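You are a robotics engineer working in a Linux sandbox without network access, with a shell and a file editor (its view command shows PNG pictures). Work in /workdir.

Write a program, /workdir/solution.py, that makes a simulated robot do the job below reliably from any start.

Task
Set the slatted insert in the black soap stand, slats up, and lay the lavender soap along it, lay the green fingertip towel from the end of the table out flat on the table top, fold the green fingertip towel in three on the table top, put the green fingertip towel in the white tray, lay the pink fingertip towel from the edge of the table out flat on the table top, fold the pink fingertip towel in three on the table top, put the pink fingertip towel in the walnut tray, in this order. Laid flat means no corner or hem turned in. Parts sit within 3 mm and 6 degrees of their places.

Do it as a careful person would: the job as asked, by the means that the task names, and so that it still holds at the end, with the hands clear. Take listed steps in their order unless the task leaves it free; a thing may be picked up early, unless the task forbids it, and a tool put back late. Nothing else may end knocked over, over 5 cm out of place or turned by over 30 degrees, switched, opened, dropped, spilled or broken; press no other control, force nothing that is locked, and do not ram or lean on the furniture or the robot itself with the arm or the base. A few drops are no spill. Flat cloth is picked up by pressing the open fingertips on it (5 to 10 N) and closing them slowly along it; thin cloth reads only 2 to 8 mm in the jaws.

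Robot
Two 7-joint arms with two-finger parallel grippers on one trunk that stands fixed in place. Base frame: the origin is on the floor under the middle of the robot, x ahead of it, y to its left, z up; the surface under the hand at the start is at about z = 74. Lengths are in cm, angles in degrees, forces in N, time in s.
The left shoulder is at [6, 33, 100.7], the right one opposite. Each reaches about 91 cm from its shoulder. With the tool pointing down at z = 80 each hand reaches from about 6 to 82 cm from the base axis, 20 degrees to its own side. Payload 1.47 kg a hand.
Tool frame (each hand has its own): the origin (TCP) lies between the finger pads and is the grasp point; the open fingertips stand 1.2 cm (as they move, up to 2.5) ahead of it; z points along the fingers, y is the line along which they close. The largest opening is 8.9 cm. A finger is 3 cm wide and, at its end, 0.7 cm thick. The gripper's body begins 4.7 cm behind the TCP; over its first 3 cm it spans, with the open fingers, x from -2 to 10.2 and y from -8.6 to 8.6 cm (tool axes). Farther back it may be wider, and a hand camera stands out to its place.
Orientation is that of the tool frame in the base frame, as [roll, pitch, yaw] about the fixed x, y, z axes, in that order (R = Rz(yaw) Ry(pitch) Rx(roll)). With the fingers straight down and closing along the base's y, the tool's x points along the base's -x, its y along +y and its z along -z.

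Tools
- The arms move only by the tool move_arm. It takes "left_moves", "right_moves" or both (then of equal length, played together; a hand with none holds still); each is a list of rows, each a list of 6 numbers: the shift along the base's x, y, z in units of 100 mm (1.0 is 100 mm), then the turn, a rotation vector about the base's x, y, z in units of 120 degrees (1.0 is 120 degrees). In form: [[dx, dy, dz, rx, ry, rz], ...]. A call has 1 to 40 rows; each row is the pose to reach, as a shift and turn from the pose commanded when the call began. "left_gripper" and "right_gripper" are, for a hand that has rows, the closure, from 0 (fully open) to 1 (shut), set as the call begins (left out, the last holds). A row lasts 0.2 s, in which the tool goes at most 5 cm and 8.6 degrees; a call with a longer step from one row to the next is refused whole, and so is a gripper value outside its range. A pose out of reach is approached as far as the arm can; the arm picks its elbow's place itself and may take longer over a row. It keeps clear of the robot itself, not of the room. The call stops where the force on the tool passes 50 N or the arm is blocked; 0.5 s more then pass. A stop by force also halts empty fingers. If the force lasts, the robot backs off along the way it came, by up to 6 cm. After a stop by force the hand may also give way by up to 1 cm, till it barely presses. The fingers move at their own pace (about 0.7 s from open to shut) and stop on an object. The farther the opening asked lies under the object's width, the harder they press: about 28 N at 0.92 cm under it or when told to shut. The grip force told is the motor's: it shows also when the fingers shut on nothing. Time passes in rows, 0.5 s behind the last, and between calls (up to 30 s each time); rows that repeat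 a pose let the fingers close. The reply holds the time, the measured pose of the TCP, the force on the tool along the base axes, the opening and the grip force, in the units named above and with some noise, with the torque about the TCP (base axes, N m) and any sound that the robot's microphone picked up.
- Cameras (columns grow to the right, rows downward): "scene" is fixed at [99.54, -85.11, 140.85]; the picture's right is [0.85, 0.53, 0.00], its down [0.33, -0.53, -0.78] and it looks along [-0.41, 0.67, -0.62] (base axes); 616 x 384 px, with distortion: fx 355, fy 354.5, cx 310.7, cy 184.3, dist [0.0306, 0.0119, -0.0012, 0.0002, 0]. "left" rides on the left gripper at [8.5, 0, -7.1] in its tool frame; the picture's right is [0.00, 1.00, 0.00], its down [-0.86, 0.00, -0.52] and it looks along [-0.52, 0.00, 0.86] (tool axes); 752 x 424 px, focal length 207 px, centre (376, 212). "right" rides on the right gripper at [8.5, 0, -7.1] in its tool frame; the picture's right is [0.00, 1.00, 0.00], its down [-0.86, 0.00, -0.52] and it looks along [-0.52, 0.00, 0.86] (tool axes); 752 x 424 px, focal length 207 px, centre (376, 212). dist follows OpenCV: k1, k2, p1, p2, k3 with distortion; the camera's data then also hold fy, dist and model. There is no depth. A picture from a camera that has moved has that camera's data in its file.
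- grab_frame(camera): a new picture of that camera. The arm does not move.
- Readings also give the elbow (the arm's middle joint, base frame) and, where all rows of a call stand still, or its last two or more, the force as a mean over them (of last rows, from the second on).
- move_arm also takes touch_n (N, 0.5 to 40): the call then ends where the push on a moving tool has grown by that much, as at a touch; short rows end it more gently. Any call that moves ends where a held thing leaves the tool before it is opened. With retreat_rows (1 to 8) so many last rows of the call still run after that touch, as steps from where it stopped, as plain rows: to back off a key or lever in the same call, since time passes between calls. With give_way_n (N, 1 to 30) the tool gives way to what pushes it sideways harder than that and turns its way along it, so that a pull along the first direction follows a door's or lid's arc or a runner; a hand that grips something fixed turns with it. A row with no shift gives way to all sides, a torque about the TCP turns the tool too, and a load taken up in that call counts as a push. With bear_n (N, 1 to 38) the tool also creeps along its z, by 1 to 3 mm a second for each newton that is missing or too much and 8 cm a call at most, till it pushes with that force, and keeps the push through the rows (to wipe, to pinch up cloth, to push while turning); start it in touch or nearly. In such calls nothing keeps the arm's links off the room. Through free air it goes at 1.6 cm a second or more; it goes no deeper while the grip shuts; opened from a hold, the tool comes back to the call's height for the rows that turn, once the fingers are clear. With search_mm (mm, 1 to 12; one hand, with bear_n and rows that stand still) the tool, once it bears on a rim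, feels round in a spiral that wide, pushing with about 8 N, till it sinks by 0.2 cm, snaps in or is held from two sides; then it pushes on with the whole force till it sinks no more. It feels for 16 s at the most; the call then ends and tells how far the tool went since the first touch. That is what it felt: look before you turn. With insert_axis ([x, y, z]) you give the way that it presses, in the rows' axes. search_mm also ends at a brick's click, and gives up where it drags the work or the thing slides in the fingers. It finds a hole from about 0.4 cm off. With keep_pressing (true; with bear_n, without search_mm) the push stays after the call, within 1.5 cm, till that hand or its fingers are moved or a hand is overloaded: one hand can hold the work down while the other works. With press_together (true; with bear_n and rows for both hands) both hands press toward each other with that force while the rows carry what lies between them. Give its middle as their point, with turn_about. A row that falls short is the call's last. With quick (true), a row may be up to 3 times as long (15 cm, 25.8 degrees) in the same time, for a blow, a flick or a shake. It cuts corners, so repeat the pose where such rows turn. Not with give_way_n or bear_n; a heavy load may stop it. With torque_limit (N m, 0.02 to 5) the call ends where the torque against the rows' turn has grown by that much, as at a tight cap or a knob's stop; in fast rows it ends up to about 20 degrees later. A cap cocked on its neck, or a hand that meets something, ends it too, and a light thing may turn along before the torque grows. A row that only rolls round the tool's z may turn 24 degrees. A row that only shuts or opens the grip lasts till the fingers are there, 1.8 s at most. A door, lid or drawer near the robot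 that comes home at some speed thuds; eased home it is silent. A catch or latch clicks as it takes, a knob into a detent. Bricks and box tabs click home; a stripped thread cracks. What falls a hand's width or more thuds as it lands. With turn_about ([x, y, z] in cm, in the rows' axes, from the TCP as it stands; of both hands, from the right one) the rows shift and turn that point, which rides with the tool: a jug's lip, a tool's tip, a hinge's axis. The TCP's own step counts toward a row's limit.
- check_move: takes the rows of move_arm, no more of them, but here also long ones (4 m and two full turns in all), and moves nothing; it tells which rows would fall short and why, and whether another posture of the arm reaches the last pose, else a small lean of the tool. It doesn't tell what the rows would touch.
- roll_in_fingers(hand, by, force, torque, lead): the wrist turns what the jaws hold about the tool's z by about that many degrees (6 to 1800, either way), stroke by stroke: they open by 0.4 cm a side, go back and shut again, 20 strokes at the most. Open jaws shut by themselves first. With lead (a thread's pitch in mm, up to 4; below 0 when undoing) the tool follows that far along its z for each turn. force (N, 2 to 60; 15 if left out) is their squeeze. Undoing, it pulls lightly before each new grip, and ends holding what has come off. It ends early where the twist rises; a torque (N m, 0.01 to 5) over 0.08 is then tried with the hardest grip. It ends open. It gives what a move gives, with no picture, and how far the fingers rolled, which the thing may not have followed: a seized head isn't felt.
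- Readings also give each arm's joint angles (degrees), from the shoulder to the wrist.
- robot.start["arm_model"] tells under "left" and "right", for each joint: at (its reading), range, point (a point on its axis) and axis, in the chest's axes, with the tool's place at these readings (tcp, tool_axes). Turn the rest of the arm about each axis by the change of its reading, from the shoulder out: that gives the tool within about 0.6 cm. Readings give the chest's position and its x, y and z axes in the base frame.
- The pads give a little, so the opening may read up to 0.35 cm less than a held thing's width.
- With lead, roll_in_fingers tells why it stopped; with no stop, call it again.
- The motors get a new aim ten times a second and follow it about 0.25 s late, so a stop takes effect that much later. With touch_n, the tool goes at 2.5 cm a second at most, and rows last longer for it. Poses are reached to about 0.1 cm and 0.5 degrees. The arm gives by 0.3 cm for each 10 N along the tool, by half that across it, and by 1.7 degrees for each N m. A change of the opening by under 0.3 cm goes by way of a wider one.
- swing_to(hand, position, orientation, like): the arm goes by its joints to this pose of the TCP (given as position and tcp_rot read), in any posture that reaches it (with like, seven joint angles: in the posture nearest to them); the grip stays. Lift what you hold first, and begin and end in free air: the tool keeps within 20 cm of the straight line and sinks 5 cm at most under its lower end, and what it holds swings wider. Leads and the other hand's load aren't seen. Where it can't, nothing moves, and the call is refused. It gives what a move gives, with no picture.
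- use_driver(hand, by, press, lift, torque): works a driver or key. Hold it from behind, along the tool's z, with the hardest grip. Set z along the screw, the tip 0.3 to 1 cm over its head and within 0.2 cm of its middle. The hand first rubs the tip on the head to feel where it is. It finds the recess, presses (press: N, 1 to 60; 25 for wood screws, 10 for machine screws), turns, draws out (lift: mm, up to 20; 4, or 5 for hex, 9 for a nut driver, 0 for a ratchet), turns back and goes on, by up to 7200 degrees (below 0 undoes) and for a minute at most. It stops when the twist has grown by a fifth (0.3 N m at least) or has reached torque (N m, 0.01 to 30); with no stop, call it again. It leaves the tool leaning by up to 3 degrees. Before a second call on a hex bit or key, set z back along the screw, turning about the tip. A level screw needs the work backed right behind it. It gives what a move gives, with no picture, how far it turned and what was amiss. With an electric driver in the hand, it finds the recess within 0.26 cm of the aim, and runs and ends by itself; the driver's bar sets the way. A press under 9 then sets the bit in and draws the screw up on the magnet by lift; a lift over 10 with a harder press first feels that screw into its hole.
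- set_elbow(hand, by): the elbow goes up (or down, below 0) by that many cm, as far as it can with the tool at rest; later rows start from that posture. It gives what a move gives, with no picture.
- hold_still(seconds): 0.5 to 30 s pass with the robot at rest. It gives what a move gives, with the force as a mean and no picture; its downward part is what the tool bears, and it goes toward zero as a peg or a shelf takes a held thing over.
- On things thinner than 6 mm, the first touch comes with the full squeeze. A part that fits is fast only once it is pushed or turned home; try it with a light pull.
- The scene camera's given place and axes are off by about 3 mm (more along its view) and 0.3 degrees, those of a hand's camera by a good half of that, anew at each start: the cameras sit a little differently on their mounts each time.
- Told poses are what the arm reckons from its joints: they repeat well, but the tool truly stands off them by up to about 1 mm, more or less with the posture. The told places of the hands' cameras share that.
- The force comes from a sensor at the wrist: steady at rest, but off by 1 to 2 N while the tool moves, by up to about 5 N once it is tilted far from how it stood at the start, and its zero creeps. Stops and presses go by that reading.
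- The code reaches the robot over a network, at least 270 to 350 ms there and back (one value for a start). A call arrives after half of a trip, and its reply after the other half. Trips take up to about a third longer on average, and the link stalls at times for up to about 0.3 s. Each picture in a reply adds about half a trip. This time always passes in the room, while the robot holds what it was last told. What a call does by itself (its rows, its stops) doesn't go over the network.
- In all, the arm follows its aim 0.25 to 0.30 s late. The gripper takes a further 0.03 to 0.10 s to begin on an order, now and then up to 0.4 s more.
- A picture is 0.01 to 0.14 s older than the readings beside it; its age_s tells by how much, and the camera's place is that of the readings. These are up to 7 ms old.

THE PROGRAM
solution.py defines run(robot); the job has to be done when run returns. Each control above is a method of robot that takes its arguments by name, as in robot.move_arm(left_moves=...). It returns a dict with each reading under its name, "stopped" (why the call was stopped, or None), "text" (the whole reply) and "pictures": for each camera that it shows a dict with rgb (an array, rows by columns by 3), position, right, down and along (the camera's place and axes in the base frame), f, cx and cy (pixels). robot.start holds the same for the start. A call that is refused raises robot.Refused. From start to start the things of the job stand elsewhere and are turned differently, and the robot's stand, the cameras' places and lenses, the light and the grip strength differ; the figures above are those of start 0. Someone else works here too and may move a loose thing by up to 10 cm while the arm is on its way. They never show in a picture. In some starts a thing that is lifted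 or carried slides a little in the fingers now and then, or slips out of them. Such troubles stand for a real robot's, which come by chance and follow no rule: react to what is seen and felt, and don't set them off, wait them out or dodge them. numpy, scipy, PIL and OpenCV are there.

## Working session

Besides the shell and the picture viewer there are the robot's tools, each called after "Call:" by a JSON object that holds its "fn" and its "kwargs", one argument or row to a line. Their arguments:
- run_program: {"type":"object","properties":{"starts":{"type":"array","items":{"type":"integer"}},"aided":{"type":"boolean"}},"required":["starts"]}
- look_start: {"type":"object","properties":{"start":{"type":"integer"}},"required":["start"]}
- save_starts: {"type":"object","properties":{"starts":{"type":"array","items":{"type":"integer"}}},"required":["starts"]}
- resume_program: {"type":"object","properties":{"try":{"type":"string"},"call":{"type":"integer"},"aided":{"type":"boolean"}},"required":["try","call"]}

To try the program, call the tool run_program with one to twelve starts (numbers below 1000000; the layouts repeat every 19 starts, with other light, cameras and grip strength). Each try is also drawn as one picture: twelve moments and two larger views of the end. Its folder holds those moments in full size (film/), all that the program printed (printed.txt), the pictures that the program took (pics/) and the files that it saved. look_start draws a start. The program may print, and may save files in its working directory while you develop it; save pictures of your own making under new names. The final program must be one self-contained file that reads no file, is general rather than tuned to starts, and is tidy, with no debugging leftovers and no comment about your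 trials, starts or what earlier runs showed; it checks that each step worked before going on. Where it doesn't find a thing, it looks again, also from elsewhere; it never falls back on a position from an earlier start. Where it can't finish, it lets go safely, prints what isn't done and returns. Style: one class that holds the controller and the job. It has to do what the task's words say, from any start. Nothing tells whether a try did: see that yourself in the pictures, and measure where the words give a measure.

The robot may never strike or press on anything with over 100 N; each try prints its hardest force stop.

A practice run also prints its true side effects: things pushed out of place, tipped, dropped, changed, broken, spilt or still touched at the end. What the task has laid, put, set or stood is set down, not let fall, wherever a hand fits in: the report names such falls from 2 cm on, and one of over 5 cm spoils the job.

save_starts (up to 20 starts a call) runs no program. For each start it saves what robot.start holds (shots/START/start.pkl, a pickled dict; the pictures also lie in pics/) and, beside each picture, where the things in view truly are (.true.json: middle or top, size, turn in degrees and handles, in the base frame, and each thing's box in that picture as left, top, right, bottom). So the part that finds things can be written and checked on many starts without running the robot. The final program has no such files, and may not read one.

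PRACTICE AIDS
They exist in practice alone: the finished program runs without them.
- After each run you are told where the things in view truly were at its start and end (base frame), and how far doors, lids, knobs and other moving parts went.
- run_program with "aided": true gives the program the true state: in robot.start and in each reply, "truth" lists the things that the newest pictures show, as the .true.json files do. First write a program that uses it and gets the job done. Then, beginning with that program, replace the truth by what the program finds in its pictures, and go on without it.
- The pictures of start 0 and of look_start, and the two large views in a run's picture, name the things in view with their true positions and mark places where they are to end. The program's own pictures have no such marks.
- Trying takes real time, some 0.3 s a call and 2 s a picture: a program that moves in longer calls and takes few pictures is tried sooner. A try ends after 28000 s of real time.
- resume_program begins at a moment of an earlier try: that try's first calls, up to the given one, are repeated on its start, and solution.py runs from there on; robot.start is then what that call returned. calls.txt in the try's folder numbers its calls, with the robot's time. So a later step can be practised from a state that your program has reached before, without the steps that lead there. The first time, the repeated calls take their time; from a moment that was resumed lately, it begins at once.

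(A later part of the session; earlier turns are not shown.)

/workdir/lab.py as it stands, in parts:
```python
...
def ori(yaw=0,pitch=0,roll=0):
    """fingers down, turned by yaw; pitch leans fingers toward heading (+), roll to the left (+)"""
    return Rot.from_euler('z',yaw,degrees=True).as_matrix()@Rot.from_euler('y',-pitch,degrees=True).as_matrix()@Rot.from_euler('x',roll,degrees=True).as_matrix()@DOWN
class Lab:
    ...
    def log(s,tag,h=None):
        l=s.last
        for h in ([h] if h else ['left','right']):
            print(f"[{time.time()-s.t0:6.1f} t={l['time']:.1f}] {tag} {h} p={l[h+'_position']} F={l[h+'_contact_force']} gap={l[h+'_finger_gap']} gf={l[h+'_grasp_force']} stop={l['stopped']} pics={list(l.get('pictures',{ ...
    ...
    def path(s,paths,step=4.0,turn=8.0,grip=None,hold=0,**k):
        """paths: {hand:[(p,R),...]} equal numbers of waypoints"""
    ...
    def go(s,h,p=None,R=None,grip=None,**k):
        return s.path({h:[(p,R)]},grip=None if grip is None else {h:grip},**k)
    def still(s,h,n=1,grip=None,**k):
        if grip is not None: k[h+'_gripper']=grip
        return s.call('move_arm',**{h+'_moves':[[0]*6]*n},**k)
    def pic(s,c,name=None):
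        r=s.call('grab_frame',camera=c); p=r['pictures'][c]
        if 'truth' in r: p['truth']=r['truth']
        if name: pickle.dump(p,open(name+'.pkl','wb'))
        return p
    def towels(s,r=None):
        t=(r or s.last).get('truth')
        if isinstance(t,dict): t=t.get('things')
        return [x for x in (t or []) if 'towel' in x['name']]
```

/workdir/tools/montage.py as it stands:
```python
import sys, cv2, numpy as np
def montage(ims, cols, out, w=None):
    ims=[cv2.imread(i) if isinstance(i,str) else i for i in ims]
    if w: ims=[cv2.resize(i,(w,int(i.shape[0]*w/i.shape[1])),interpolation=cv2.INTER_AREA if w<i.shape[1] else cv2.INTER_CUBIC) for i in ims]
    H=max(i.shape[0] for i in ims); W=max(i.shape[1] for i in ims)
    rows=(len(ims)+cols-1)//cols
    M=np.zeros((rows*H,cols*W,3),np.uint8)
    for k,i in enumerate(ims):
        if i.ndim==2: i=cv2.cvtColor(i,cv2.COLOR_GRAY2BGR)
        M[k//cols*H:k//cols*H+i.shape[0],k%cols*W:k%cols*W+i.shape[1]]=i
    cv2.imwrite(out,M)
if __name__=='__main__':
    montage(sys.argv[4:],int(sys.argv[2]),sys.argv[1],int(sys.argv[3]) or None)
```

Call:
{"fn": "run_program", "kwargs": {
  "starts": [0],
  "aided": true
}}

```text
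start 0: the program ran to its end; ended at 35 s after 20 calls; force stops 0; side effects: none; picture: runs/003_start0/film.png
truly, at the start (base frame, cm): slatted insert middle [81.0, 1.1, 74.8], turned 19.0 degrees; lavender soap middle [64.5, -19.9, 75.1], turned -33.0 degrees; fingertip towel middle [63.7, 25.4, 76.5], its own corners [[68.5, 24.6, 74.3], [63.5, 16.5, 74.3], [56.8, 17.4, 74.3], [71.7, 29.7, 74.3]], 23% lying open; table top top [70.0, -30.5, 74.0], turned -90.0 degrees; tray white top [54.7, -52.9, 74.6], turned -2.0 degrees; fingertip towel middle [40.0, 23.2, 76.0], its own corners [[43.3, 30.8, 74.3], [49.0, 22.9, 74.3], [28.0, 18.2, 74.3], [41.1, 28.5, 76.7]], 34% lying open; tray walnut top [48.0, -33.2, 74.6], turned 2.0 degrees; walnut tray middle [48.0, -33.2, 75.3], turned 2.0 degrees; soap stand middle [67.0, -8.5, 74.9], turned -90.0 degrees; white tray middle [54.7, -52.9, 75.3], turned -2.0 degrees
truly, at the end (base frame, cm): slatted insert middle [81.0, 1.1, 74.8], turned 19.0 degrees; lavender soap middle [64.5, -19.9, 75.1], turned -33.0 degrees; fingertip towel middle [63.7, 25.4, 76.5], its own corners [[68.5, 24.6, 74.3], [63.5, 16.5, 74.3], [56.8, 17.4, 74.3], [71.7, 29.7, 74.3]], 23% lying open; table top top [70.0, -30.5, 74.0], turned -90.0 degrees; tray white top [54.7, -52.9, 74.6], turned -2.0 degrees; fingertip towel middle [40.0, 23.2, 76.0], its own corners [[43.3, 30.8, 74.3], [49.0, 22.9, 74.3], [28.0, 18.2, 74.3], [41.1, 28.5, 76.7]], 34% lying open; tray walnut top [48.0, -33.2, 74.6], turned 2.0 degrees; walnut tray middle [48.0, -33.2, 75.3], turned 2.0 degrees; soap stand middle [67.0, -8.5, 74.9], turned -90.0 degrees; white tray middle [54.7, -52.9, 75.3], turned -2.0 degrees
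8
left_grasp_force: 0.0
left_joint angles: [26.8, 28.3, 13.4, 119.0, -11.4, 33.7, -131.7]
left_elbow: [21.9, 23.6, 124.11]
right_position: [45.02, -24.92, 100.02]
right_tcp_rot: [179.9, 0.4, -179.8]
right_contact_force: [-0.1, -0.2, -0.3]
right_torque: [0.03, -0.02, 0.0]
right_finger_gap: 8.88
right_grasp_force: 0.1
right_joint angles: [-87.9, 43.7, 117.7, 124.5, -38.4, 81.4, -135.5]
right_elbow: [11.3, -51.3, 123.61]
left joints allow a turn about the tool's z of: [70.0, -350.0]
chest position: [0.02, -0.0, 100.71]
chest axes: [[1.0, 0.0, 0.0], [0.0, 1.0, 0.0], [0.0, 0.0, 1.0]]
stopped in row 9 (left hand): the force on the tool changed by as much as was asked; the commanded pose now lies on the row's line, as far along as the tool got
[  32.6 t=21.9] g0 left p=[45.07, 0.06, 75.21] F=[-2.3, 1.7, 6.1] gap=8.88 gf=0.0 stop=None pics=[]
[  35.8 t=24.5] g0.2 left p=[45.18, -0.03, 75.82] F=[-0.5, 1.1, 1.4] gap=7.15 gf=0.3 stop=stopped in row 4 (left hand): the held thing left the tool; the commanded pose is now the measured one pics=[]
[  38.1 t=26.4] g0.4 left p=[45.26, -0.09, 76.2] F=[-0.7, 0.6, 5.6] gap=5.45 gf=1.9 stop=None pics=[]
[  41.1 t=28.5] g0.6 left p=[45.29, -0.12, 76.47] F=[0.7, 0.9, 5.9] gap=3.6 gf=1.6 stop=None pics=[]
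[  44.1 t=30.5] g0.8 left p=[45.23, -0.12, 76.51] F=[-1.7, 1.8, 8.2] gap=1.81 gf=0.7 stop=None pics=[]
[  46.8 t=32.6] g1.0 left p=[45.13, -0.1, 76.41] F=[-1.8, 0.8, 6.4] gap=0.0 gf=22.0 stop=None pics=[]
time: 32.6
left_position: [45.13, -0.1, 76.41]
left_tcp_rot: [-180.0, 0.0, 179.9]
left_contact_force: [-1.8, 0.8, 6.4]
left_mean force: [-1.64, 0.68, 6.1]
left_torque: [0.01, 0.07, 0.0]
left_finger_gap: 0.0
left_grasp_force: 22.0
left_joint angles: [26.3, 27.0, 14.1, 118.6, -11.0, 35.6, -132.2]
left_elbow: [21.4, 23.89, 124.5]
right_position: [45.01, -24.92, 100.02]
right_tcp_rot: [179.9, 0.4, -179.8]
right_contact_force: [0.2, -0.2, -0.3]
right_mean force: [0.08, -0.27, -0.17]
right_torque: [0.04, 0.02, -0.01]
right_finger_gap: 8.88
right_grasp_force: 0.1
right_joint angles: [-87.9, 43.7, 117.7, 124.5, -38.4, 81.4, -135.5]
right_elbow: [11.3, -51.3, 123.61]
left joints allow a turn about the tool's z of: [70.0, -350.0]
chest position: [0.01, -0.0, 100.71]
chest axes: [[1.0, 0.0, 0.0001], [0.0, 1.0, 0.0], [-0.0001, 0.0, 1.0]]
[  50.7 t=34.7] go left p=[44.99, 0.05, 89.74] F=[-0.5, 0.0, -0.4] gap=8.83 gf=0.0 stop=None pics=[]
[  50.7 t=34.7] go right p=[45.02, -24.92, 100.01] F=[0.1, -0.1, -0.2] gap=8.88 gf=0.0 stop=None pics=[]
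```

```bash
cd /workdir; ls -R runs/003_start0 | head -60; cat runs/003_start0/calls.txt; cut -c1-260 runs/003_start0/printed.txt | head -90
```

```text
runs/003_start0:
calls.txt
film
film.png
green.pkl
insert.pkl
pics
pink.pkl
printed.txt
shut.pkl
solution.py
stand.pkl

runs/003_start0/film:
00_0s.png
01_8s.png
02_8s.png
03_13s.png
04_13s.png
05_20s.png
06_20s.png
07_26s.png
08_26s.png
09_33s.png
10_33s.png
11_35s.png

runs/003_start0/pics:
000_left.json
000_left.png
000_right.json
000_right.png
000_scene.json
000_scene.png
002_right.json
002_right.png
004_right.json
004_right.png
008_left.json
008_left.png
011_left.json
011_left.png
024_left.json
024_left.png
1 2.0 s move_arm
2 2.3 s grab_frame
3 3.8 s move_arm
4 4.1 s grab_frame
5 7.8 s move_arm
6 10.4 s move_arm
7 10.7 s grab_frame
8 13.2 s move_arm
9 13.5 s grab_frame
10 15.9 s move_arm
11 17.6 s move_arm
12 20.2 s move_arm
13 21.9 s move_arm
14 24.5 s move_arm
15 26.4 s move_arm
16 28.5 s move_arm
17 30.5 s move_arm
18 32.6 s move_arm
19 32.9 s grab_frame
20 34.7 s move_arm
<class '__main__.Robot'> ['Refused', 'start']
[{'name': 'slatted insert', 'centre': [81.0, 1.1, 74.8], 'size': [10.0, 5.6, 1.7], 'yaw': 19.0, 'tilt': 0, 'foot_top_z': [74.0, 75.7]}, {'name': 'lavender soap', 'centre': [64.5, -19.9, 75.1], 'size': [6.8, 4.2, 2.2], 'yaw': -33.0, 'tilt': 0, 'foot_top_z': [74
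[   3.1 t=2.0] go left p=[40.35, 22.63, 107.56] F=[0.2, 0.0, -0.2] gap=8.88 gf=0.1 stop=None pics=[]
[   3.1 t=2.0] go right p=[67.76, -11.45, 90.94] F=[-0.4, 0.2, -0.2] gap=8.88 gf=0.0 stop=None pics=[]
time: 2.0
left_position: [40.35, 22.63, 107.56]
left_tcp_rot: [180.0, 0.0, -180.0]
left_contact_force: [0.2, 0.0, -0.2]
left_torque: [0.01, 0.04, 0.0]
left_finger_gap: 8.88
left_grasp_force: 0.1
left_joint angles: [36.5, -24.3, -15.5, 121.7, -6.4, 81.8, -156.8]
left_elbow: [0.9, 38.59, 129.5]
right_position: [67.76, -11.45, 90.94]
right_tcp_rot: [-179.9, -12.0, 179.9]
right_contact_force: [-0.4, 0.2, -0.2]
right_torque: [-0.02, -0.05, 0.01]
right_finger_gap: 8.88
right_grasp_force: 0.0
right_joint angles: [8.8, 70.5, 55.5, 21.3, -46.0, 107.4, -152.5]
right_elbow: [33.58, -24.3, 107.71]
right hand out of reach, approached as far as the arm can: row 5 (row 5: the arm is stretched; short by 0.9 cm and 1.0 degrees)
right joints allow a turn about the tool's z of: [330.0, -20.0]
chest position: [0.02, 0.02, 100.71]
chest axes: [[1.0, 0.0002, 0.0], [-0.0002, 1.0, -0.0001], [0.0, 0.0001, 1.0]]
dict_keys(['stopped', 'text', 'time', 'left_position', 'left_tcp_rot', 'left_contact_force', 'left_torque', 'left_finger_gap', 'left_grasp_force', 'left_joint angles', 'left_elbow', 'right_position', 'right_tcp_rot', 'right_contact_force', 'right_torque', 'rig
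[   4.3 t=2.0] pic left p=[40.35, 22.63, 107.56] F=[0.2, 0.0, -0.2] gap=8.88 gf=0.1 stop=None pics=[]
[   4.3 t=2.0] pic right p=[67.76, -11.45, 90.94] F=[-0.4, 0.2, -0.2] gap=8.88 gf=0.0 stop=None pics=[]
time: 2.0
left_position: [40.35, 22.63, 107.56]
left_tcp_rot: [180.0, 0.0, -180.0]
left_contact_force: [0.2, 0.0, -0.2]
left_torque: [0.01, 0.04, 0.0]
left_finger_gap: 8.88
left_grasp_force: 0.1
left_joint angles: [36.5, -24.3, -15.5, 121.7, -6.4, 81.8, -156.8]
left_elbow: [0.9, 38.59, 129.5]
right_position: [67.76, -11.45, 90.94]
right_tcp_rot: [-179.9, -12.0, 179.9]
right_contact_force: [-0.4, 0.2, -0.2]
right_torque: [-0.02, -0.05, 0.01]
right_finger_gap: 8.88
right_grasp_force: 0.0
right_joint angles: [8.8, 70.5, 55.5, 21.3, -46.0, 107.4, -152.5]
right_elbow: [33.58, -24.3, 107.71]
right hand out of reach, approached as far as the arm can: row 5 (row 5: the arm is stretched; short by 0.9 cm and 1.0 degrees)
right joints allow a turn about the tool's z of: [330.0, -20.0]
chest position: [0.02, 0.02, 100.71]
chest axes: [[1.0, 0.0002, 0.0], [-0.0002, 1.0, -0.0001], [0.0, 0.0001, 1.0]]
[   7.6 t=3.8] pic left p=[40.34, 22.62, 107.56] F=[0.0, 0.1, 0.2] gap=8.88 gf=0.1 stop=None pics=[]
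[   7.6 t=3.8] pic right p=[67.41, -10.99, 88.93] F=[-0.4, -0.4, -0.1] gap=8.88 gf=0.1 stop=None pics=[]
[  11.6 t=7.8] go left p=[40.37, 22.63, 107.55] F=[-0.2, -0.2, 0.0] gap=8.88 gf=0.0 stop=None pics=[]
[  11.6 t=7.8] go right p=[45.01, -24.89, 100.02] F=[0.2, 0.0, -0.2] gap=8.88 gf=0.0 stop=None pics=[]
[  16.0 t=10.4] pic left p=[61.92, 25.02, 91.84] F=[-0.1, 0.7, -0.4] gap=8.88 gf=0.0 stop=None pics=[]
[  16.0 t=10.4] pic right p=[45.03, -24.91, 100.01] F=[0.1, -0.1, -0.1] gap=8.88 gf=0.0 stop=None pics=[]
[  21.2 t=13.2] pic left p=[38.05, 22.97, 92.16] F=[-0.1, 0.0, 0.5] gap=8.88 gf=0.1 stop=None pics=[]
[  21.2 t=13.2] pic right p=[45.02, -24.92, 100.02] F=[-0.3, -0.2, -0.4] gap=8.88 gf=0.1 stop=None pics=[]
[  24.1 t=15.9] go left p=[44.99, -0.04, 90.01] F=[0.3, -0.1, -0.4] gap=8.88 gf=0.0 stop=None pics=[]
[  24.1 t=15.9] go right p=[45.02, -24.92, 100.02] F=[0.3, -0.1, -0.2] gap=8.88 gf=0.1 stop=None pics=[]
[  26.4 t=17.6] go left p=[45.01, -0.03, 77.0] F=[0.2, -0.2, 1.0] gap=8.88 gf=0.0 stop=None pics=[]
[  26.4 t=17.6] go right p=[45.01, -24.93, 100.01] F=[-0.3, -0.3, 0.0] gap=8.88 gf=0.0 stop=None pics=[]
[  29.8 t=20.2] touch left p=[45.07, 0.07, 75.23] F=[-0.2, 0.0, 0.4] gap=8.88 gf=0.0 stop=stopped in row 9 (left hand): the force on the tool changed by as much as was asked; the commanded pose now lies on the row's line, as far along as the tool got pics=[]
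time: 20.2
left_position: [45.07, 0.07, 75.23]
left_tcp_rot: [-179.9, 0.1, -179.8]
left_contact_force: [-0.2, 0.0, 0.4]
left_torque: [0.03, 0.0, 0.01]
left_finger_gap: 8.88
left_grasp_force: 0.0
left_joint angles: [26.8, 28.3, 13.4, 119.0, -11.4, 33.7, -131.7]
left_elbow: [21.9, 23.6, 124.11]
right_position: [45.02, -24.92, 100.02]
right_tcp_rot: [179.9, 0.4, -179.8]
right_contact_force: [-0.1, -0.2, -0.3]
right_torque: [0.03, -0.02, 0.0]
right_finger_gap: 8.88
right_grasp_force: 0.1
right_joint angles: [-87.9, 43.7, 117.7, 124.5, -38.4, 81.4, -135.5]
right_elbow: [11.3, -51.3, 123.61]
left joints allow a turn about the tool's z of: [70.0, -350.0]
chest position: [0.02, -0.0, 100.71]
chest axes: [[1.0, 0.0, 0.0], [0.0, 1.0, 0.0], [0.0, 0.0, 1.0]]
stopped in row 9 (left hand): the force on the tool changed by as much as was asked; the commanded pose now lies on the row's line, as far along as the tool got
[  32.6 t=21.9] g0 left p=[45.07, 0.06, 75.21] F=[-2.3, 1.7, 6.1] gap=8.88 gf=0.0 stop=None pics=[]
[  35.8 t=24.5] g0.2 left p=[45.18, -0.03, 75.82] F=[-0.5, 1.1, 1.4] gap=7.15 gf=0.3 stop=stopped in row 4 (left hand): the held thing left the tool; the commanded pose is now the measured one pics=[]
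[  38.1 t=26.4] g0.4 left p=[45.26, -0.09, 76.2] F=[-0.7, 0.6, 5.6] gap=5.45 gf=1.9 stop=None pics=[]
[  41.1 t=28.5] g0.6 left p=[45.29, -0.12, 76.47] F=[0.7, 0.9, 5.9] gap=3.6 gf=1.6 stop=None pics=[]
[  44.1 t=30.5] g0.8 left p=[45.23, -0.12, 76.51] F=[-1.7, 1.8, 8.2] gap=1.81 gf=0.7 stop=None pics=[]
[  46.8 t=32.6] g1.0 left p=[45.13, -0.1, 76.41] F=[-1.8, 0.8, 6.4] gap=0.0 gf=22.0 stop=None pics=[]
time: 32.6
```

View /workdir/runs/003_start0/film.png

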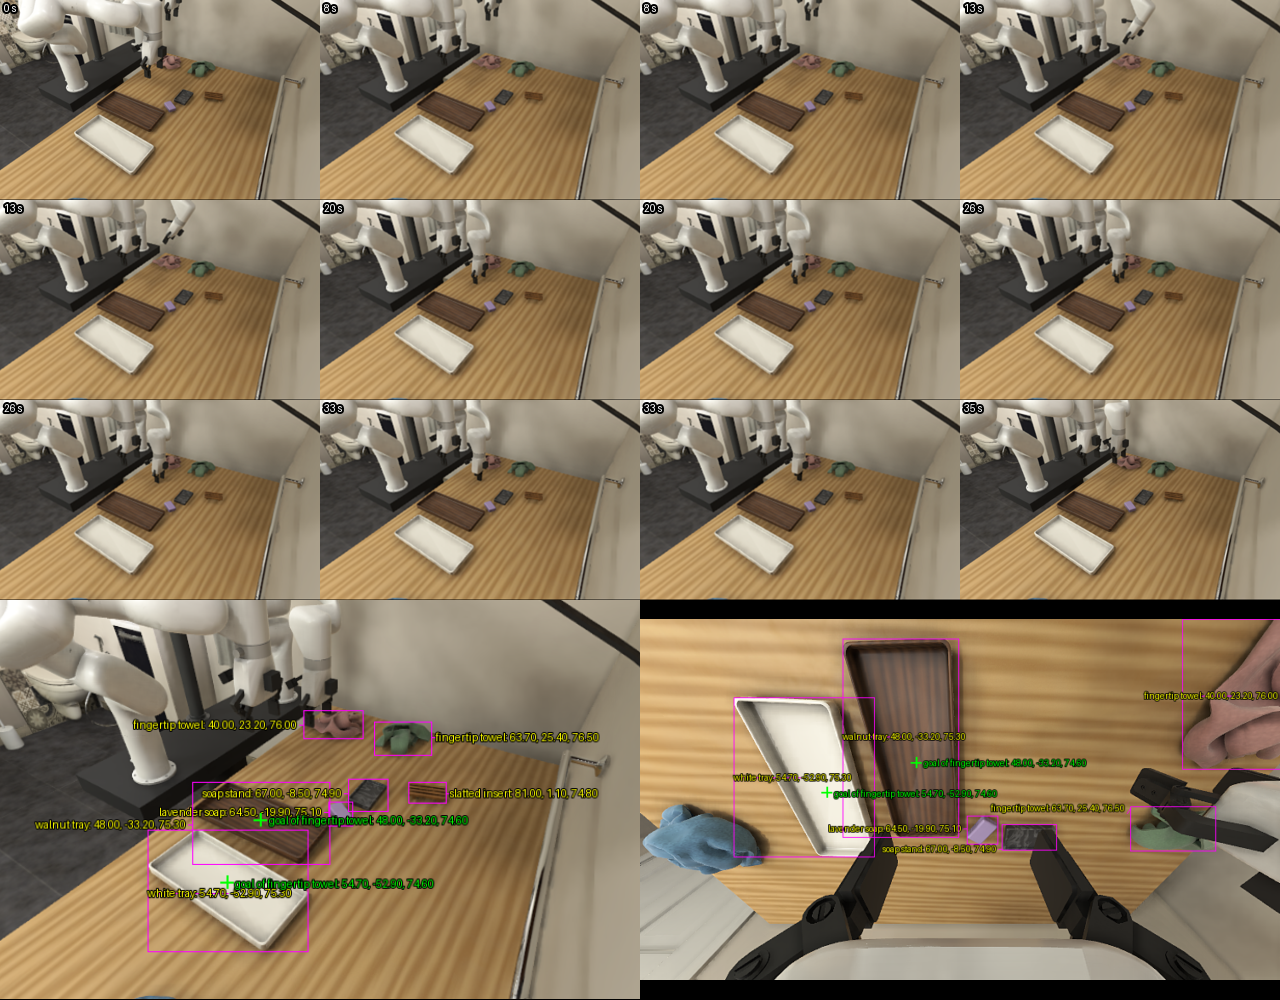

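```bash
cd /workdir; python3 tools/montage.py view/a.png 2 940 runs/003_start0/pics/0{02_right,04_right,08_left,11_left,24_left}.png
```

```text
(no output)
```

View /workdir/view/a.png

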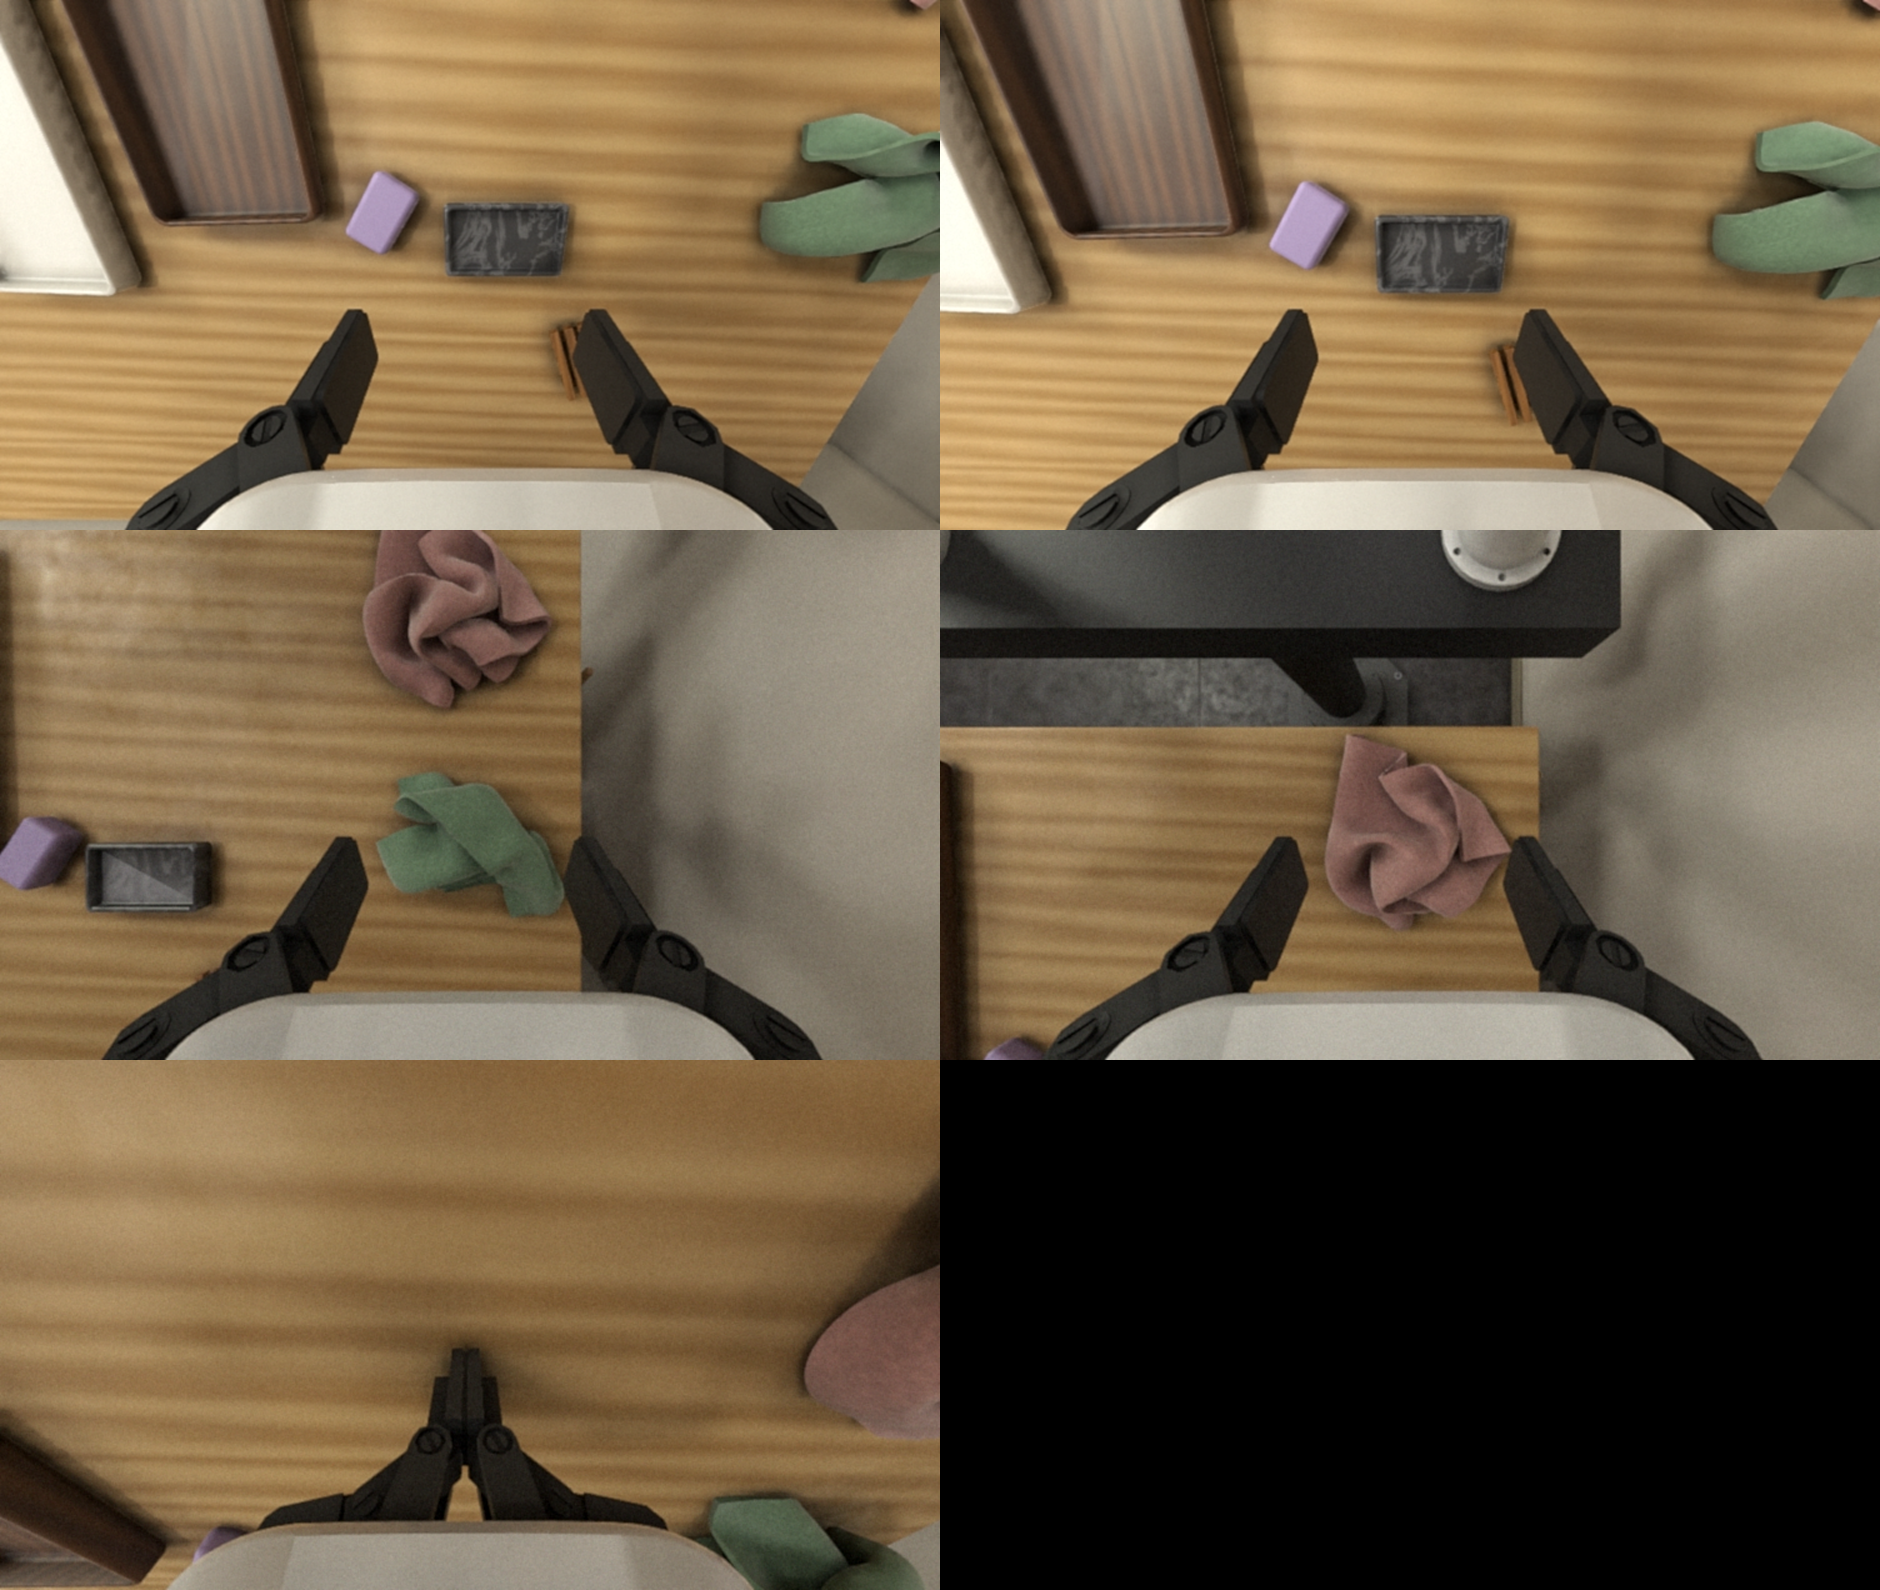

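```bash
cd /workdir; which gcc g++ cc clang tcc rustc; python3 -c "import numba" ; python3 -c "import mujoco"; python3 -c "import torch"; python3 -c "import matplotlib"; python3 -c "import sklearn"; python3 -c "import skimage"
cat > tools/kin.py <<'E'
import numpy as np, pickle
from scipy.spatial.transform import Rotation as Rot
from scipy.optimize import least_squares
import sys; sys.path.insert(0,'/workdir')
from lab import ori
S=pickle.load(open('/workdir/shots/0/start.pkl','rb'))
CH=np.array([0,0,100.71])
def rod(a,t):
    K=np.array([[0,-a[2],a[1]],[a[2],0,-a[0]],[-a[1],a[0],0]]); return np.eye(3)+np.sin(t)*K+(1-np.cos(t))*K@K
def fk(h,q,all=False):
    m=S['arm_model'][h]; R=np.eye(3); t=np.zeros(3); pts=[]; ax=[]
    for i in range(7):
        p=np.array(m['point'][i]); a=np.array(m['axis'][i]); a/=np.linalg.norm(a)
        pts.append(R@p+t+CH); ax.append(R@a)
        Ri=rod(a,np.radians(q[i]-m['at'][i]))
        t=R@(p-Ri@p)+t; R=R@Ri
    P=R@np.array(m['tcp'])+t+CH; T=R@np.array(m['tool_axes']).T
    return (P,T,np.array(pts),np.array(ax)) if all else (P,T)
def ik(h,p,R,q0=None,it=60):
    m=S['arm_model'][h]; q=np.array(m['at'] if q0 is None else q0,float); rg=np.array(m['range'])
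    for _ in range(it):
        P,T,pts,ax=fk(h,q,True)
        e=np.r_[p-P,30*Rot.from_matrix(R@T.T).as_rotvec()]
        if np.linalg.norm(e)<0.02: break
        J=np.r_[np.cross(ax,P-pts).T,30*ax.T]
        e*=min(1,8/np.linalg.norm(e))
        q=np.clip(q+np.degrees(J.T@np.linalg.solve(J@J.T+4*np.eye(6),e)),rg[:,0],rg[:,1])
    P,T=fk(h,q)
    return q,np.linalg.norm(np.r_[p-P,30*Rot.from_matrix(R@T.T).as_rotvec()])
if __name__=='__main__':
    for h in ['left','right']:
        print(h,fk(h,[26.8, 28.3, 13.4, 119.0, -11.4, 33.7, -131.7] if h=='left' else [-87.9, 43.7, 117.7, 124.5, -38.4, 81.4, -135.5]))
    for z in [76,85,100,115,125]:
      for pitch in [-30,0,15,30,45,60,90]:
        q=None
        for r in range(45,110):
            q,e=ik('right',np.array([6+r,-33,z]),ori(0,pitch),q)
            if e>0.2: break
        print(z,pitch,r-1,end=' | ')
      print()
E
python3 tools/kin.py
```

```text
left (array([4.50882302e+01, 1.09368781e-02, 7.52290490e+01]), array([[-0.99999372, -0.0026498 ,  0.00236515],
       [-0.00265504,  0.99999404, -0.00221682],
       [-0.00235927, -0.00222307, -0.99999475]]))
right (array([ 45.00406629, -24.94282225,  99.99941058]), array([[-9.99982267e-01, -2.14133300e-03,  5.97753435e-03],
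       [-2.13371650e-03,  9.99998086e-01,  8.39407356e-04],
       [-5.97930956e-03,  8.26618321e-04, -9.99984922e-01]]))
76 -30 59 | 76 0 72 | 76 15 78 | 76 30 83 | 76 45 86 | 76 60 44 | 76 90 87 | 
85 -30 58 | 85 0 72 | 85 15 78 | 85 30 83 | 85 45 87 | 85 60 89 | 85 90 44 | 
100 -30 54 | 100 0 68 | 100 15 75 | 100 30 81 | 100 45 86 | 100 60 89 | 100 90 44 | 
115 -30 45 | 115 0 59 | 115 15 67 | 115 30 75 | 115 45 82 | 115 60 86 | 115 90 89 | 
125 -30 44 | 125 0 50 | 125 15 59 | 125 30 68 | 125 45 76 | 125 60 82 | 125 90 87 | which: no gcc in (/usr/local/sbin:/usr/local/bin:/usr/sbin:/usr/bin:/sbin:/bin)
which: no g++ in (/usr/local/sbin:/usr/local/bin:/usr/sbin:/usr/bin:/sbin:/bin)
which: no cc in (/usr/local/sbin:/usr/local/bin:/usr/sbin:/usr/bin:/sbin:/bin)
which: no clang in (/usr/local/sbin:/usr/local/bin:/usr/sbin:/usr/bin:/sbin:/bin)
which: no tcc in (/usr/local/sbin:/usr/local/bin:/usr/sbin:/usr/bin:/sbin:/bin)
which: no rustc in (/usr/local/sbin:/usr/local/bin:/usr/sbin:/usr/bin:/sbin:/bin)
Traceback (most recent call last):
  File "<string>", line 1, in <module>
    import numba
ModuleNotFoundError: No module named 'numba'
Traceback (most recent call last):
  File "<string>", line 1, in <module>
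    import torch
ModuleNotFoundError: No module named 'torch'
Traceback (most recent call last):
  File "<string>", line 1, in <module>
    import matplotlib
ModuleNotFoundError: No module named 'matplotlib'
Traceback (most recent call last):
  File "<string>", line 1, in <module>
    import sklearn
ModuleNotFoundError: No module named 'sklearn'
Traceback (most recent call last):
  File "<string>", line 1, in <module>
    import skimage
ModuleNotFoundError: No module named 'skimage'
```

```bash
cd /workdir; cat > exp/e2.py <<'E'
def show(L,r=None):
    for t in L.towels(r): print('   ',t['centre'],t['own_corners'],t['lies_open'],t['top_z'])
def run(robot):
    L=Lab(robot)
    # pink: exposed corner
    R=ori(20)
    L.path({'left':[([31,18.8,84],R)],'right':[([45,-30,100],None)]}); L.log('go')
    L.pic('left'); show(L)
    r=L.go('left',[31,18.8,74],R,touch_n=4,step=0.5,grip=0.2); L.log('touch','left')
    r=L.still('left',6,grip=1,bear_n=6); L.log('pinch','left'); print(r['text'][-300:])
    L.pic('left'); show(L)
    L.go('left',[33,18.8,90],R); L.log('lift','left')
    L.go('left',[42,5,122],ori(0)); L.log('lift','left')
    L.pic('scene'); show(L)
    r=L.go('right',[42,-18,97],ori(90,60)); L.log('look','right'); print(r['text'][-400:])
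    L.pic('right'); show(L)
    for y in [-45,-90,-135]:
        r=L.go('left',None,ori(y)); L.log('turn','left'); print(r['text'][-200:])
        L.pic('right'); show(L)
E
cat lab.py exp/e2.py > solution.py
```

```text
(no output)
```

Call:
{"fn": "run_program", "kwargs": {
  "starts": [0],
  "aided": true
}}

```text
start 0: the program ran to its end; ended at 28 s after 16 calls; force stops 0; side effects: towel pink is still touched; picture: runs/004_start0/film.png
truly, at the start (base frame, cm): slatted insert middle [81.0, 1.1, 74.8], turned 19.0 degrees; lavender soap middle [64.5, -19.9, 75.1], turned -33.0 degrees; fingertip towel middle [63.7, 25.4, 76.5], its own corners [[68.5, 24.6, 74.3], [63.5, 16.5, 74.3], [56.8, 17.4, 74.3], [71.7, 29.7, 74.3]], 23% lying open; table top top [70.0, -30.5, 74.0], turned -90.0 degrees; tray white top [54.7, -52.9, 74.6], turned -2.0 degrees; fingertip towel middle [40.0, 23.2, 76.0], its own corners [[43.3, 30.8, 74.3], [49.0, 22.9, 74.3], [28.0, 18.2, 74.3], [41.1, 28.5, 76.7]], 34% lying open; tray walnut top [48.0, -33.2, 74.6], turned 2.0 degrees; walnut tray middle [48.0, -33.2, 75.3], turned 2.0 degrees; soap stand middle [67.0, -8.5, 74.9], turned -90.0 degrees; white tray middle [54.7, -52.9, 75.3], turned -2.0 degrees
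truly, at the end (base frame, cm): slatted insert middle [81.0, 1.1, 74.8], turned 19.0 degrees; lavender soap middle [64.5, -19.9, 75.1], turned -33.0 degrees; fingertip towel middle [63.7, 25.4, 76.5], its own corners [[68.5, 24.6, 74.3], [63.5, 16.5, 74.3], [56.8, 17.4, 74.3], [71.7, 29.7, 74.3]], 23% lying open; table top top [70.0, -30.5, 74.0], turned -90.0 degrees; tray white top [54.7, -52.9, 74.6], turned -2.0 degrees; fingertip towel middle [43.1, 1.8, 108.1], its own corners [[46.8, 0.4, 89.6], [41.4, 4.4, 100.4], [42.3, 7.8, 120.6], [47.9, 6.0, 106.2]], 15% lying open; tray walnut top [48.0, -33.2, 74.6], turned 2.0 degrees; walnut tray middle [48.0, -33.2, 75.3], turned 2.0 degrees; soap stand middle [67.0, -8.5, 74.9], turned -90.0 degrees; white tray middle [54.7, -52.9, 75.3], turned -2.0 degrees
.8, 17.4, 74.3], [71.7, 29.7, 74.3]] 0.23 81.0
    [45.9, 5.3, 108.9] [[46.8, 8.1, 90.9], [45.6, 5.3, 100.6], [39.2, 5.8, 120.8], [43.3, 10.7, 107.7]] 0.14 122.2
[  67.2 t=19.1] look right p=[43.04, -22.14, 98.08] F=[-0.3, -0.2, -0.5] gap=8.88 gf=0.0 stop=None pics=[]
17.8, 119.9, 144.1, -73.1, 89.6, -175.1]
right_elbow: [13.69, -59.41, 89.32]
right hand out of reach, approached as far as the arm can: row 10 (row 10: joint 2, 7 at its end (1 is at the shoulder); short by 0.8 cm and 7.0 degrees)
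right joints allow a turn about the tool's z of: [360.0, 0.0]
chest position: [0.02, -0.0, 100.71]
chest axes: [[1.0, 0.0001, 0.0], [-0.0001, 1.0, 0.0], [0.0, 0.0, 1.0]]
    [63.7, 25.4, 76.5] [[68.5, 24.6, 74.3], [63.5, 16.5, 74.3], [56.8, 17.4, 74.3], [71.7, 29.7, 74.3]] 0.23 81.0
    [45.6, 5.6, 108.9] [[45.6, 9.2, 91.0], [45.0, 5.9, 100.6], [39.2, 5.8, 120.8], [43.0, 10.9, 107.7]] 0.14 122.2
[  87.6 t=23.8] turn left p=[42.1, 4.91, 121.98] F=[-0.3, 0.3, -0.3] gap=0.88 gf=21.2 stop=None pics=[]
.0]
right_elbow: [13.7, -59.4, 89.4]
left joints allow a turn about the tool's z of: [20.0, -360.0]
chest position: [0.02, -0.0, 100.71]
chest axes: [[1.0, 0.0, 0.0], [0.0, 1.0, 0.0], [0.0, 0.0, 1.0]]
    [63.7, 25.4, 76.5] [[68.5, 24.6, 74.3], [63.5, 16.5, 74.3], [56.8, 17.4, 74.3], [71.7, 29.7, 74.3]] 0.23 81.0
    [45.4, 3.5, 108.7] [[50.0, 6.8, 90.9], [41.7, 5.4, 100.8], [40.9, 7.5, 120.7], [49.3, 6.4, 107.9]] 0.15 122.1
[  98.8 t=26.2] turn left p=[42.11, 4.93, 121.92] F=[-0.1, 0.2, -0.9] gap=0.88 gf=21.1 stop=None pics=[]
ht_elbow: [13.7, -59.4, 89.4]
left joints allow a turn about the tool's z of: [0.0, -350.0]
chest position: [0.02, -0.01, 100.71]
chest axes: [[1.0, -0.0001, 0.0], [0.0001, 1.0, 0.0], [0.0, 0.0, 1.0]]
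    [63.7, 25.4, 76.5] [[68.5, 24.6, 74.3], [63.5, 16.5, 74.3], [56.8, 17.4, 74.3], [71.7, 29.7, 74.3]] 0.23 81.0
    [43.6, 1.8, 108.2] [[48.1, 0.8, 89.9], [41.9, 4.5, 100.5], [42.4, 7.7, 120.7], [48.4, 5.5, 106.4]] 0.15 122.1
[ 105.9 t=27.7] turn left p=[42.05, 5.02, 121.88] F=[-0.3, 0.4, -0.7] gap=0.88 gf=20.4 stop=None pics=[]
ght_elbow: [13.7, -59.4, 89.4]
left joints allow a turn about the tool's z of: [0.0, -350.0]
chest position: [0.02, -0.0, 100.71]
chest axes: [[1.0, 0.0, 0.0], [0.0, 1.0, -0.0001], [0.0, 0.0001, 1.0]]
    [63.7, 25.4, 76.5] [[68.5, 24.6, 74.3], [63.5, 16.5, 74.3], [56.8, 17.4, 74.3], [71.7, 29.7, 74.3]] 0.23 81.0
    [43.3, 1.7, 108.1] [[47.5, 0.5, 89.7], [41.6, 4.1, 100.4], [42.3, 7.8, 120.6], [48.0, 5.4, 106.3]] 0.15 122.0
```

```bash
cd /workdir; python3 -c "import mujoco; print(mujoco.__version__)"; grep -E '^\[|^    ' runs/004_start0/printed.txt | cut -c1-200 | head -24; ls runs/004_start0/pics/*.png;  python3 tools/montage.py view/a.png 3 640 $(ls runs/004_start0/pics/*.png | tail -n +4)
```

```text
3.10.0
[   2.5 t=2.3] go left p=[30.94, 18.81, 83.98] F=[0.1, 0.3, -0.3] gap=8.88 gf=0.0 stop=None pics=[]
[   2.5 t=2.3] go right p=[44.99, -30.03, 99.99] F=[0.0, -0.3, 0.2] gap=8.88 gf=0.1 stop=None pics=[]
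    [63.7, 25.4, 76.5] [[68.5, 24.6, 74.3], [63.5, 16.5, 74.3], [56.8, 17.4, 74.3], [71.7, 29.7, 74.3]] 0.23 81.0
    [40.0, 23.2, 76.0] [[43.3, 30.8, 74.3], [49.0, 22.9, 74.3], [28.0, 18.2, 74.3], [41.1, 28.5, 76.7]] 0.34 80.0
[  12.1 t=7.2] touch left p=[31.15, 18.72, 76.28] F=[-0.2, 0.2, 1.5] gap=7.13 gf=1.0 stop=stopped in row 18 (left hand): the force on the tool changed by as much as was asked; the commanded pose now l
[  28.8 t=10.6] pinch left p=[31.24, 18.66, 76.95] F=[0.9, 0.1, 5.1] gap=0.99 gf=24.9 stop=None pics=[]
    [63.7, 25.4, 76.5] [[68.5, 24.6, 74.3], [63.5, 16.5, 74.3], [56.8, 17.4, 74.3], [71.7, 29.7, 74.3]] 0.23 81.0
    [39.8, 23.1, 76.1] [[43.4, 30.7, 74.3], [49.0, 22.1, 74.3], [28.4, 18.5, 76.0], [40.9, 28.4, 76.8]] 0.3 80.0
[  39.9 t=12.8] lift left p=[32.74, 18.97, 89.7] F=[-0.2, 0.3, -0.5] gap=0.92 gf=21.7 stop=None pics=[]
[  53.9 t=15.6] lift left p=[42.06, 4.9, 121.99] F=[-0.3, 0.1, -0.7] gap=0.88 gf=21.9 stop=None pics=[]
    [63.7, 25.4, 76.5] [[68.5, 24.6, 74.3], [63.5, 16.5, 74.3], [56.8, 17.4, 74.3], [71.7, 29.7, 74.3]] 0.23 81.0
    [45.9, 5.3, 108.9] [[46.8, 8.1, 90.9], [45.6, 5.3, 100.6], [39.2, 5.8, 120.8], [43.3, 10.7, 107.7]] 0.14 122.2
[  67.2 t=19.1] look right p=[43.04, -22.14, 98.08] F=[-0.3, -0.2, -0.5] gap=8.88 gf=0.0 stop=None pics=[]
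    [63.7, 25.4, 76.5] [[68.5, 24.6, 74.3], [63.5, 16.5, 74.3], [56.8, 17.4, 74.3], [71.7, 29.7, 74.3]] 0.23 81.0
    [45.6, 5.6, 108.9] [[45.6, 9.2, 91.0], [45.0, 5.9, 100.6], [39.2, 5.8, 120.8], [43.0, 10.9, 107.7]] 0.14 122.2
[  87.6 t=23.8] turn left p=[42.1, 4.91, 121.98] F=[-0.3, 0.3, -0.3] gap=0.88 gf=21.2 stop=None pics=[]
    [63.7, 25.4, 76.5] [[68.5, 24.6, 74.3], [63.5, 16.5, 74.3], [56.8, 17.4, 74.3], [71.7, 29.7, 74.3]] 0.23 81.0
    [45.4, 3.5, 108.7] [[50.0, 6.8, 90.9], [41.7, 5.4, 100.8], [40.9, 7.5, 120.7], [49.3, 6.4, 107.9]] 0.15 122.1
[  98.8 t=26.2] turn left p=[42.11, 4.93, 121.92] F=[-0.1, 0.2, -0.9] gap=0.88 gf=21.1 stop=None pics=[]
    [63.7, 25.4, 76.5] [[68.5, 24.6, 74.3], [63.5, 16.5, 74.3], [56.8, 17.4, 74.3], [71.7, 29.7, 74.3]] 0.23 81.0
    [43.6, 1.8, 108.2] [[48.1, 0.8, 89.9], [41.9, 4.5, 100.5], [42.4, 7.7, 120.7], [48.4, 5.5, 106.4]] 0.15 122.1
[ 105.9 t=27.7] turn left p=[42.05, 5.02, 121.88] F=[-0.3, 0.4, -0.7] gap=0.88 gf=20.4 stop=None pics=[]
    [63.7, 25.4, 76.5] [[68.5, 24.6, 74.3], [63.5, 16.5, 74.3], [56.8, 17.4, 74.3], [71.7, 29.7, 74.3]] 0.23 81.0
    [43.3, 1.7, 108.1] [[47.5, 0.5, 89.7], [41.6, 4.1, 100.4], [42.3, 7.8, 120.6], [48.0, 5.4, 106.3]] 0.15 122.0
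runs/004_start0/pics/000_left.png
runs/004_start0/pics/000_right.png
runs/004_start0/pics/000_scene.png
runs/004_start0/pics/002_left.png
runs/004_start0/pics/006_left.png
runs/004_start0/pics/010_scene.png
runs/004_start0/pics/012_right.png
runs/004_start0/pics/015_right.png
runs/004_start0/pics/017_right.png
runs/004_start0/pics/019_right.png
```

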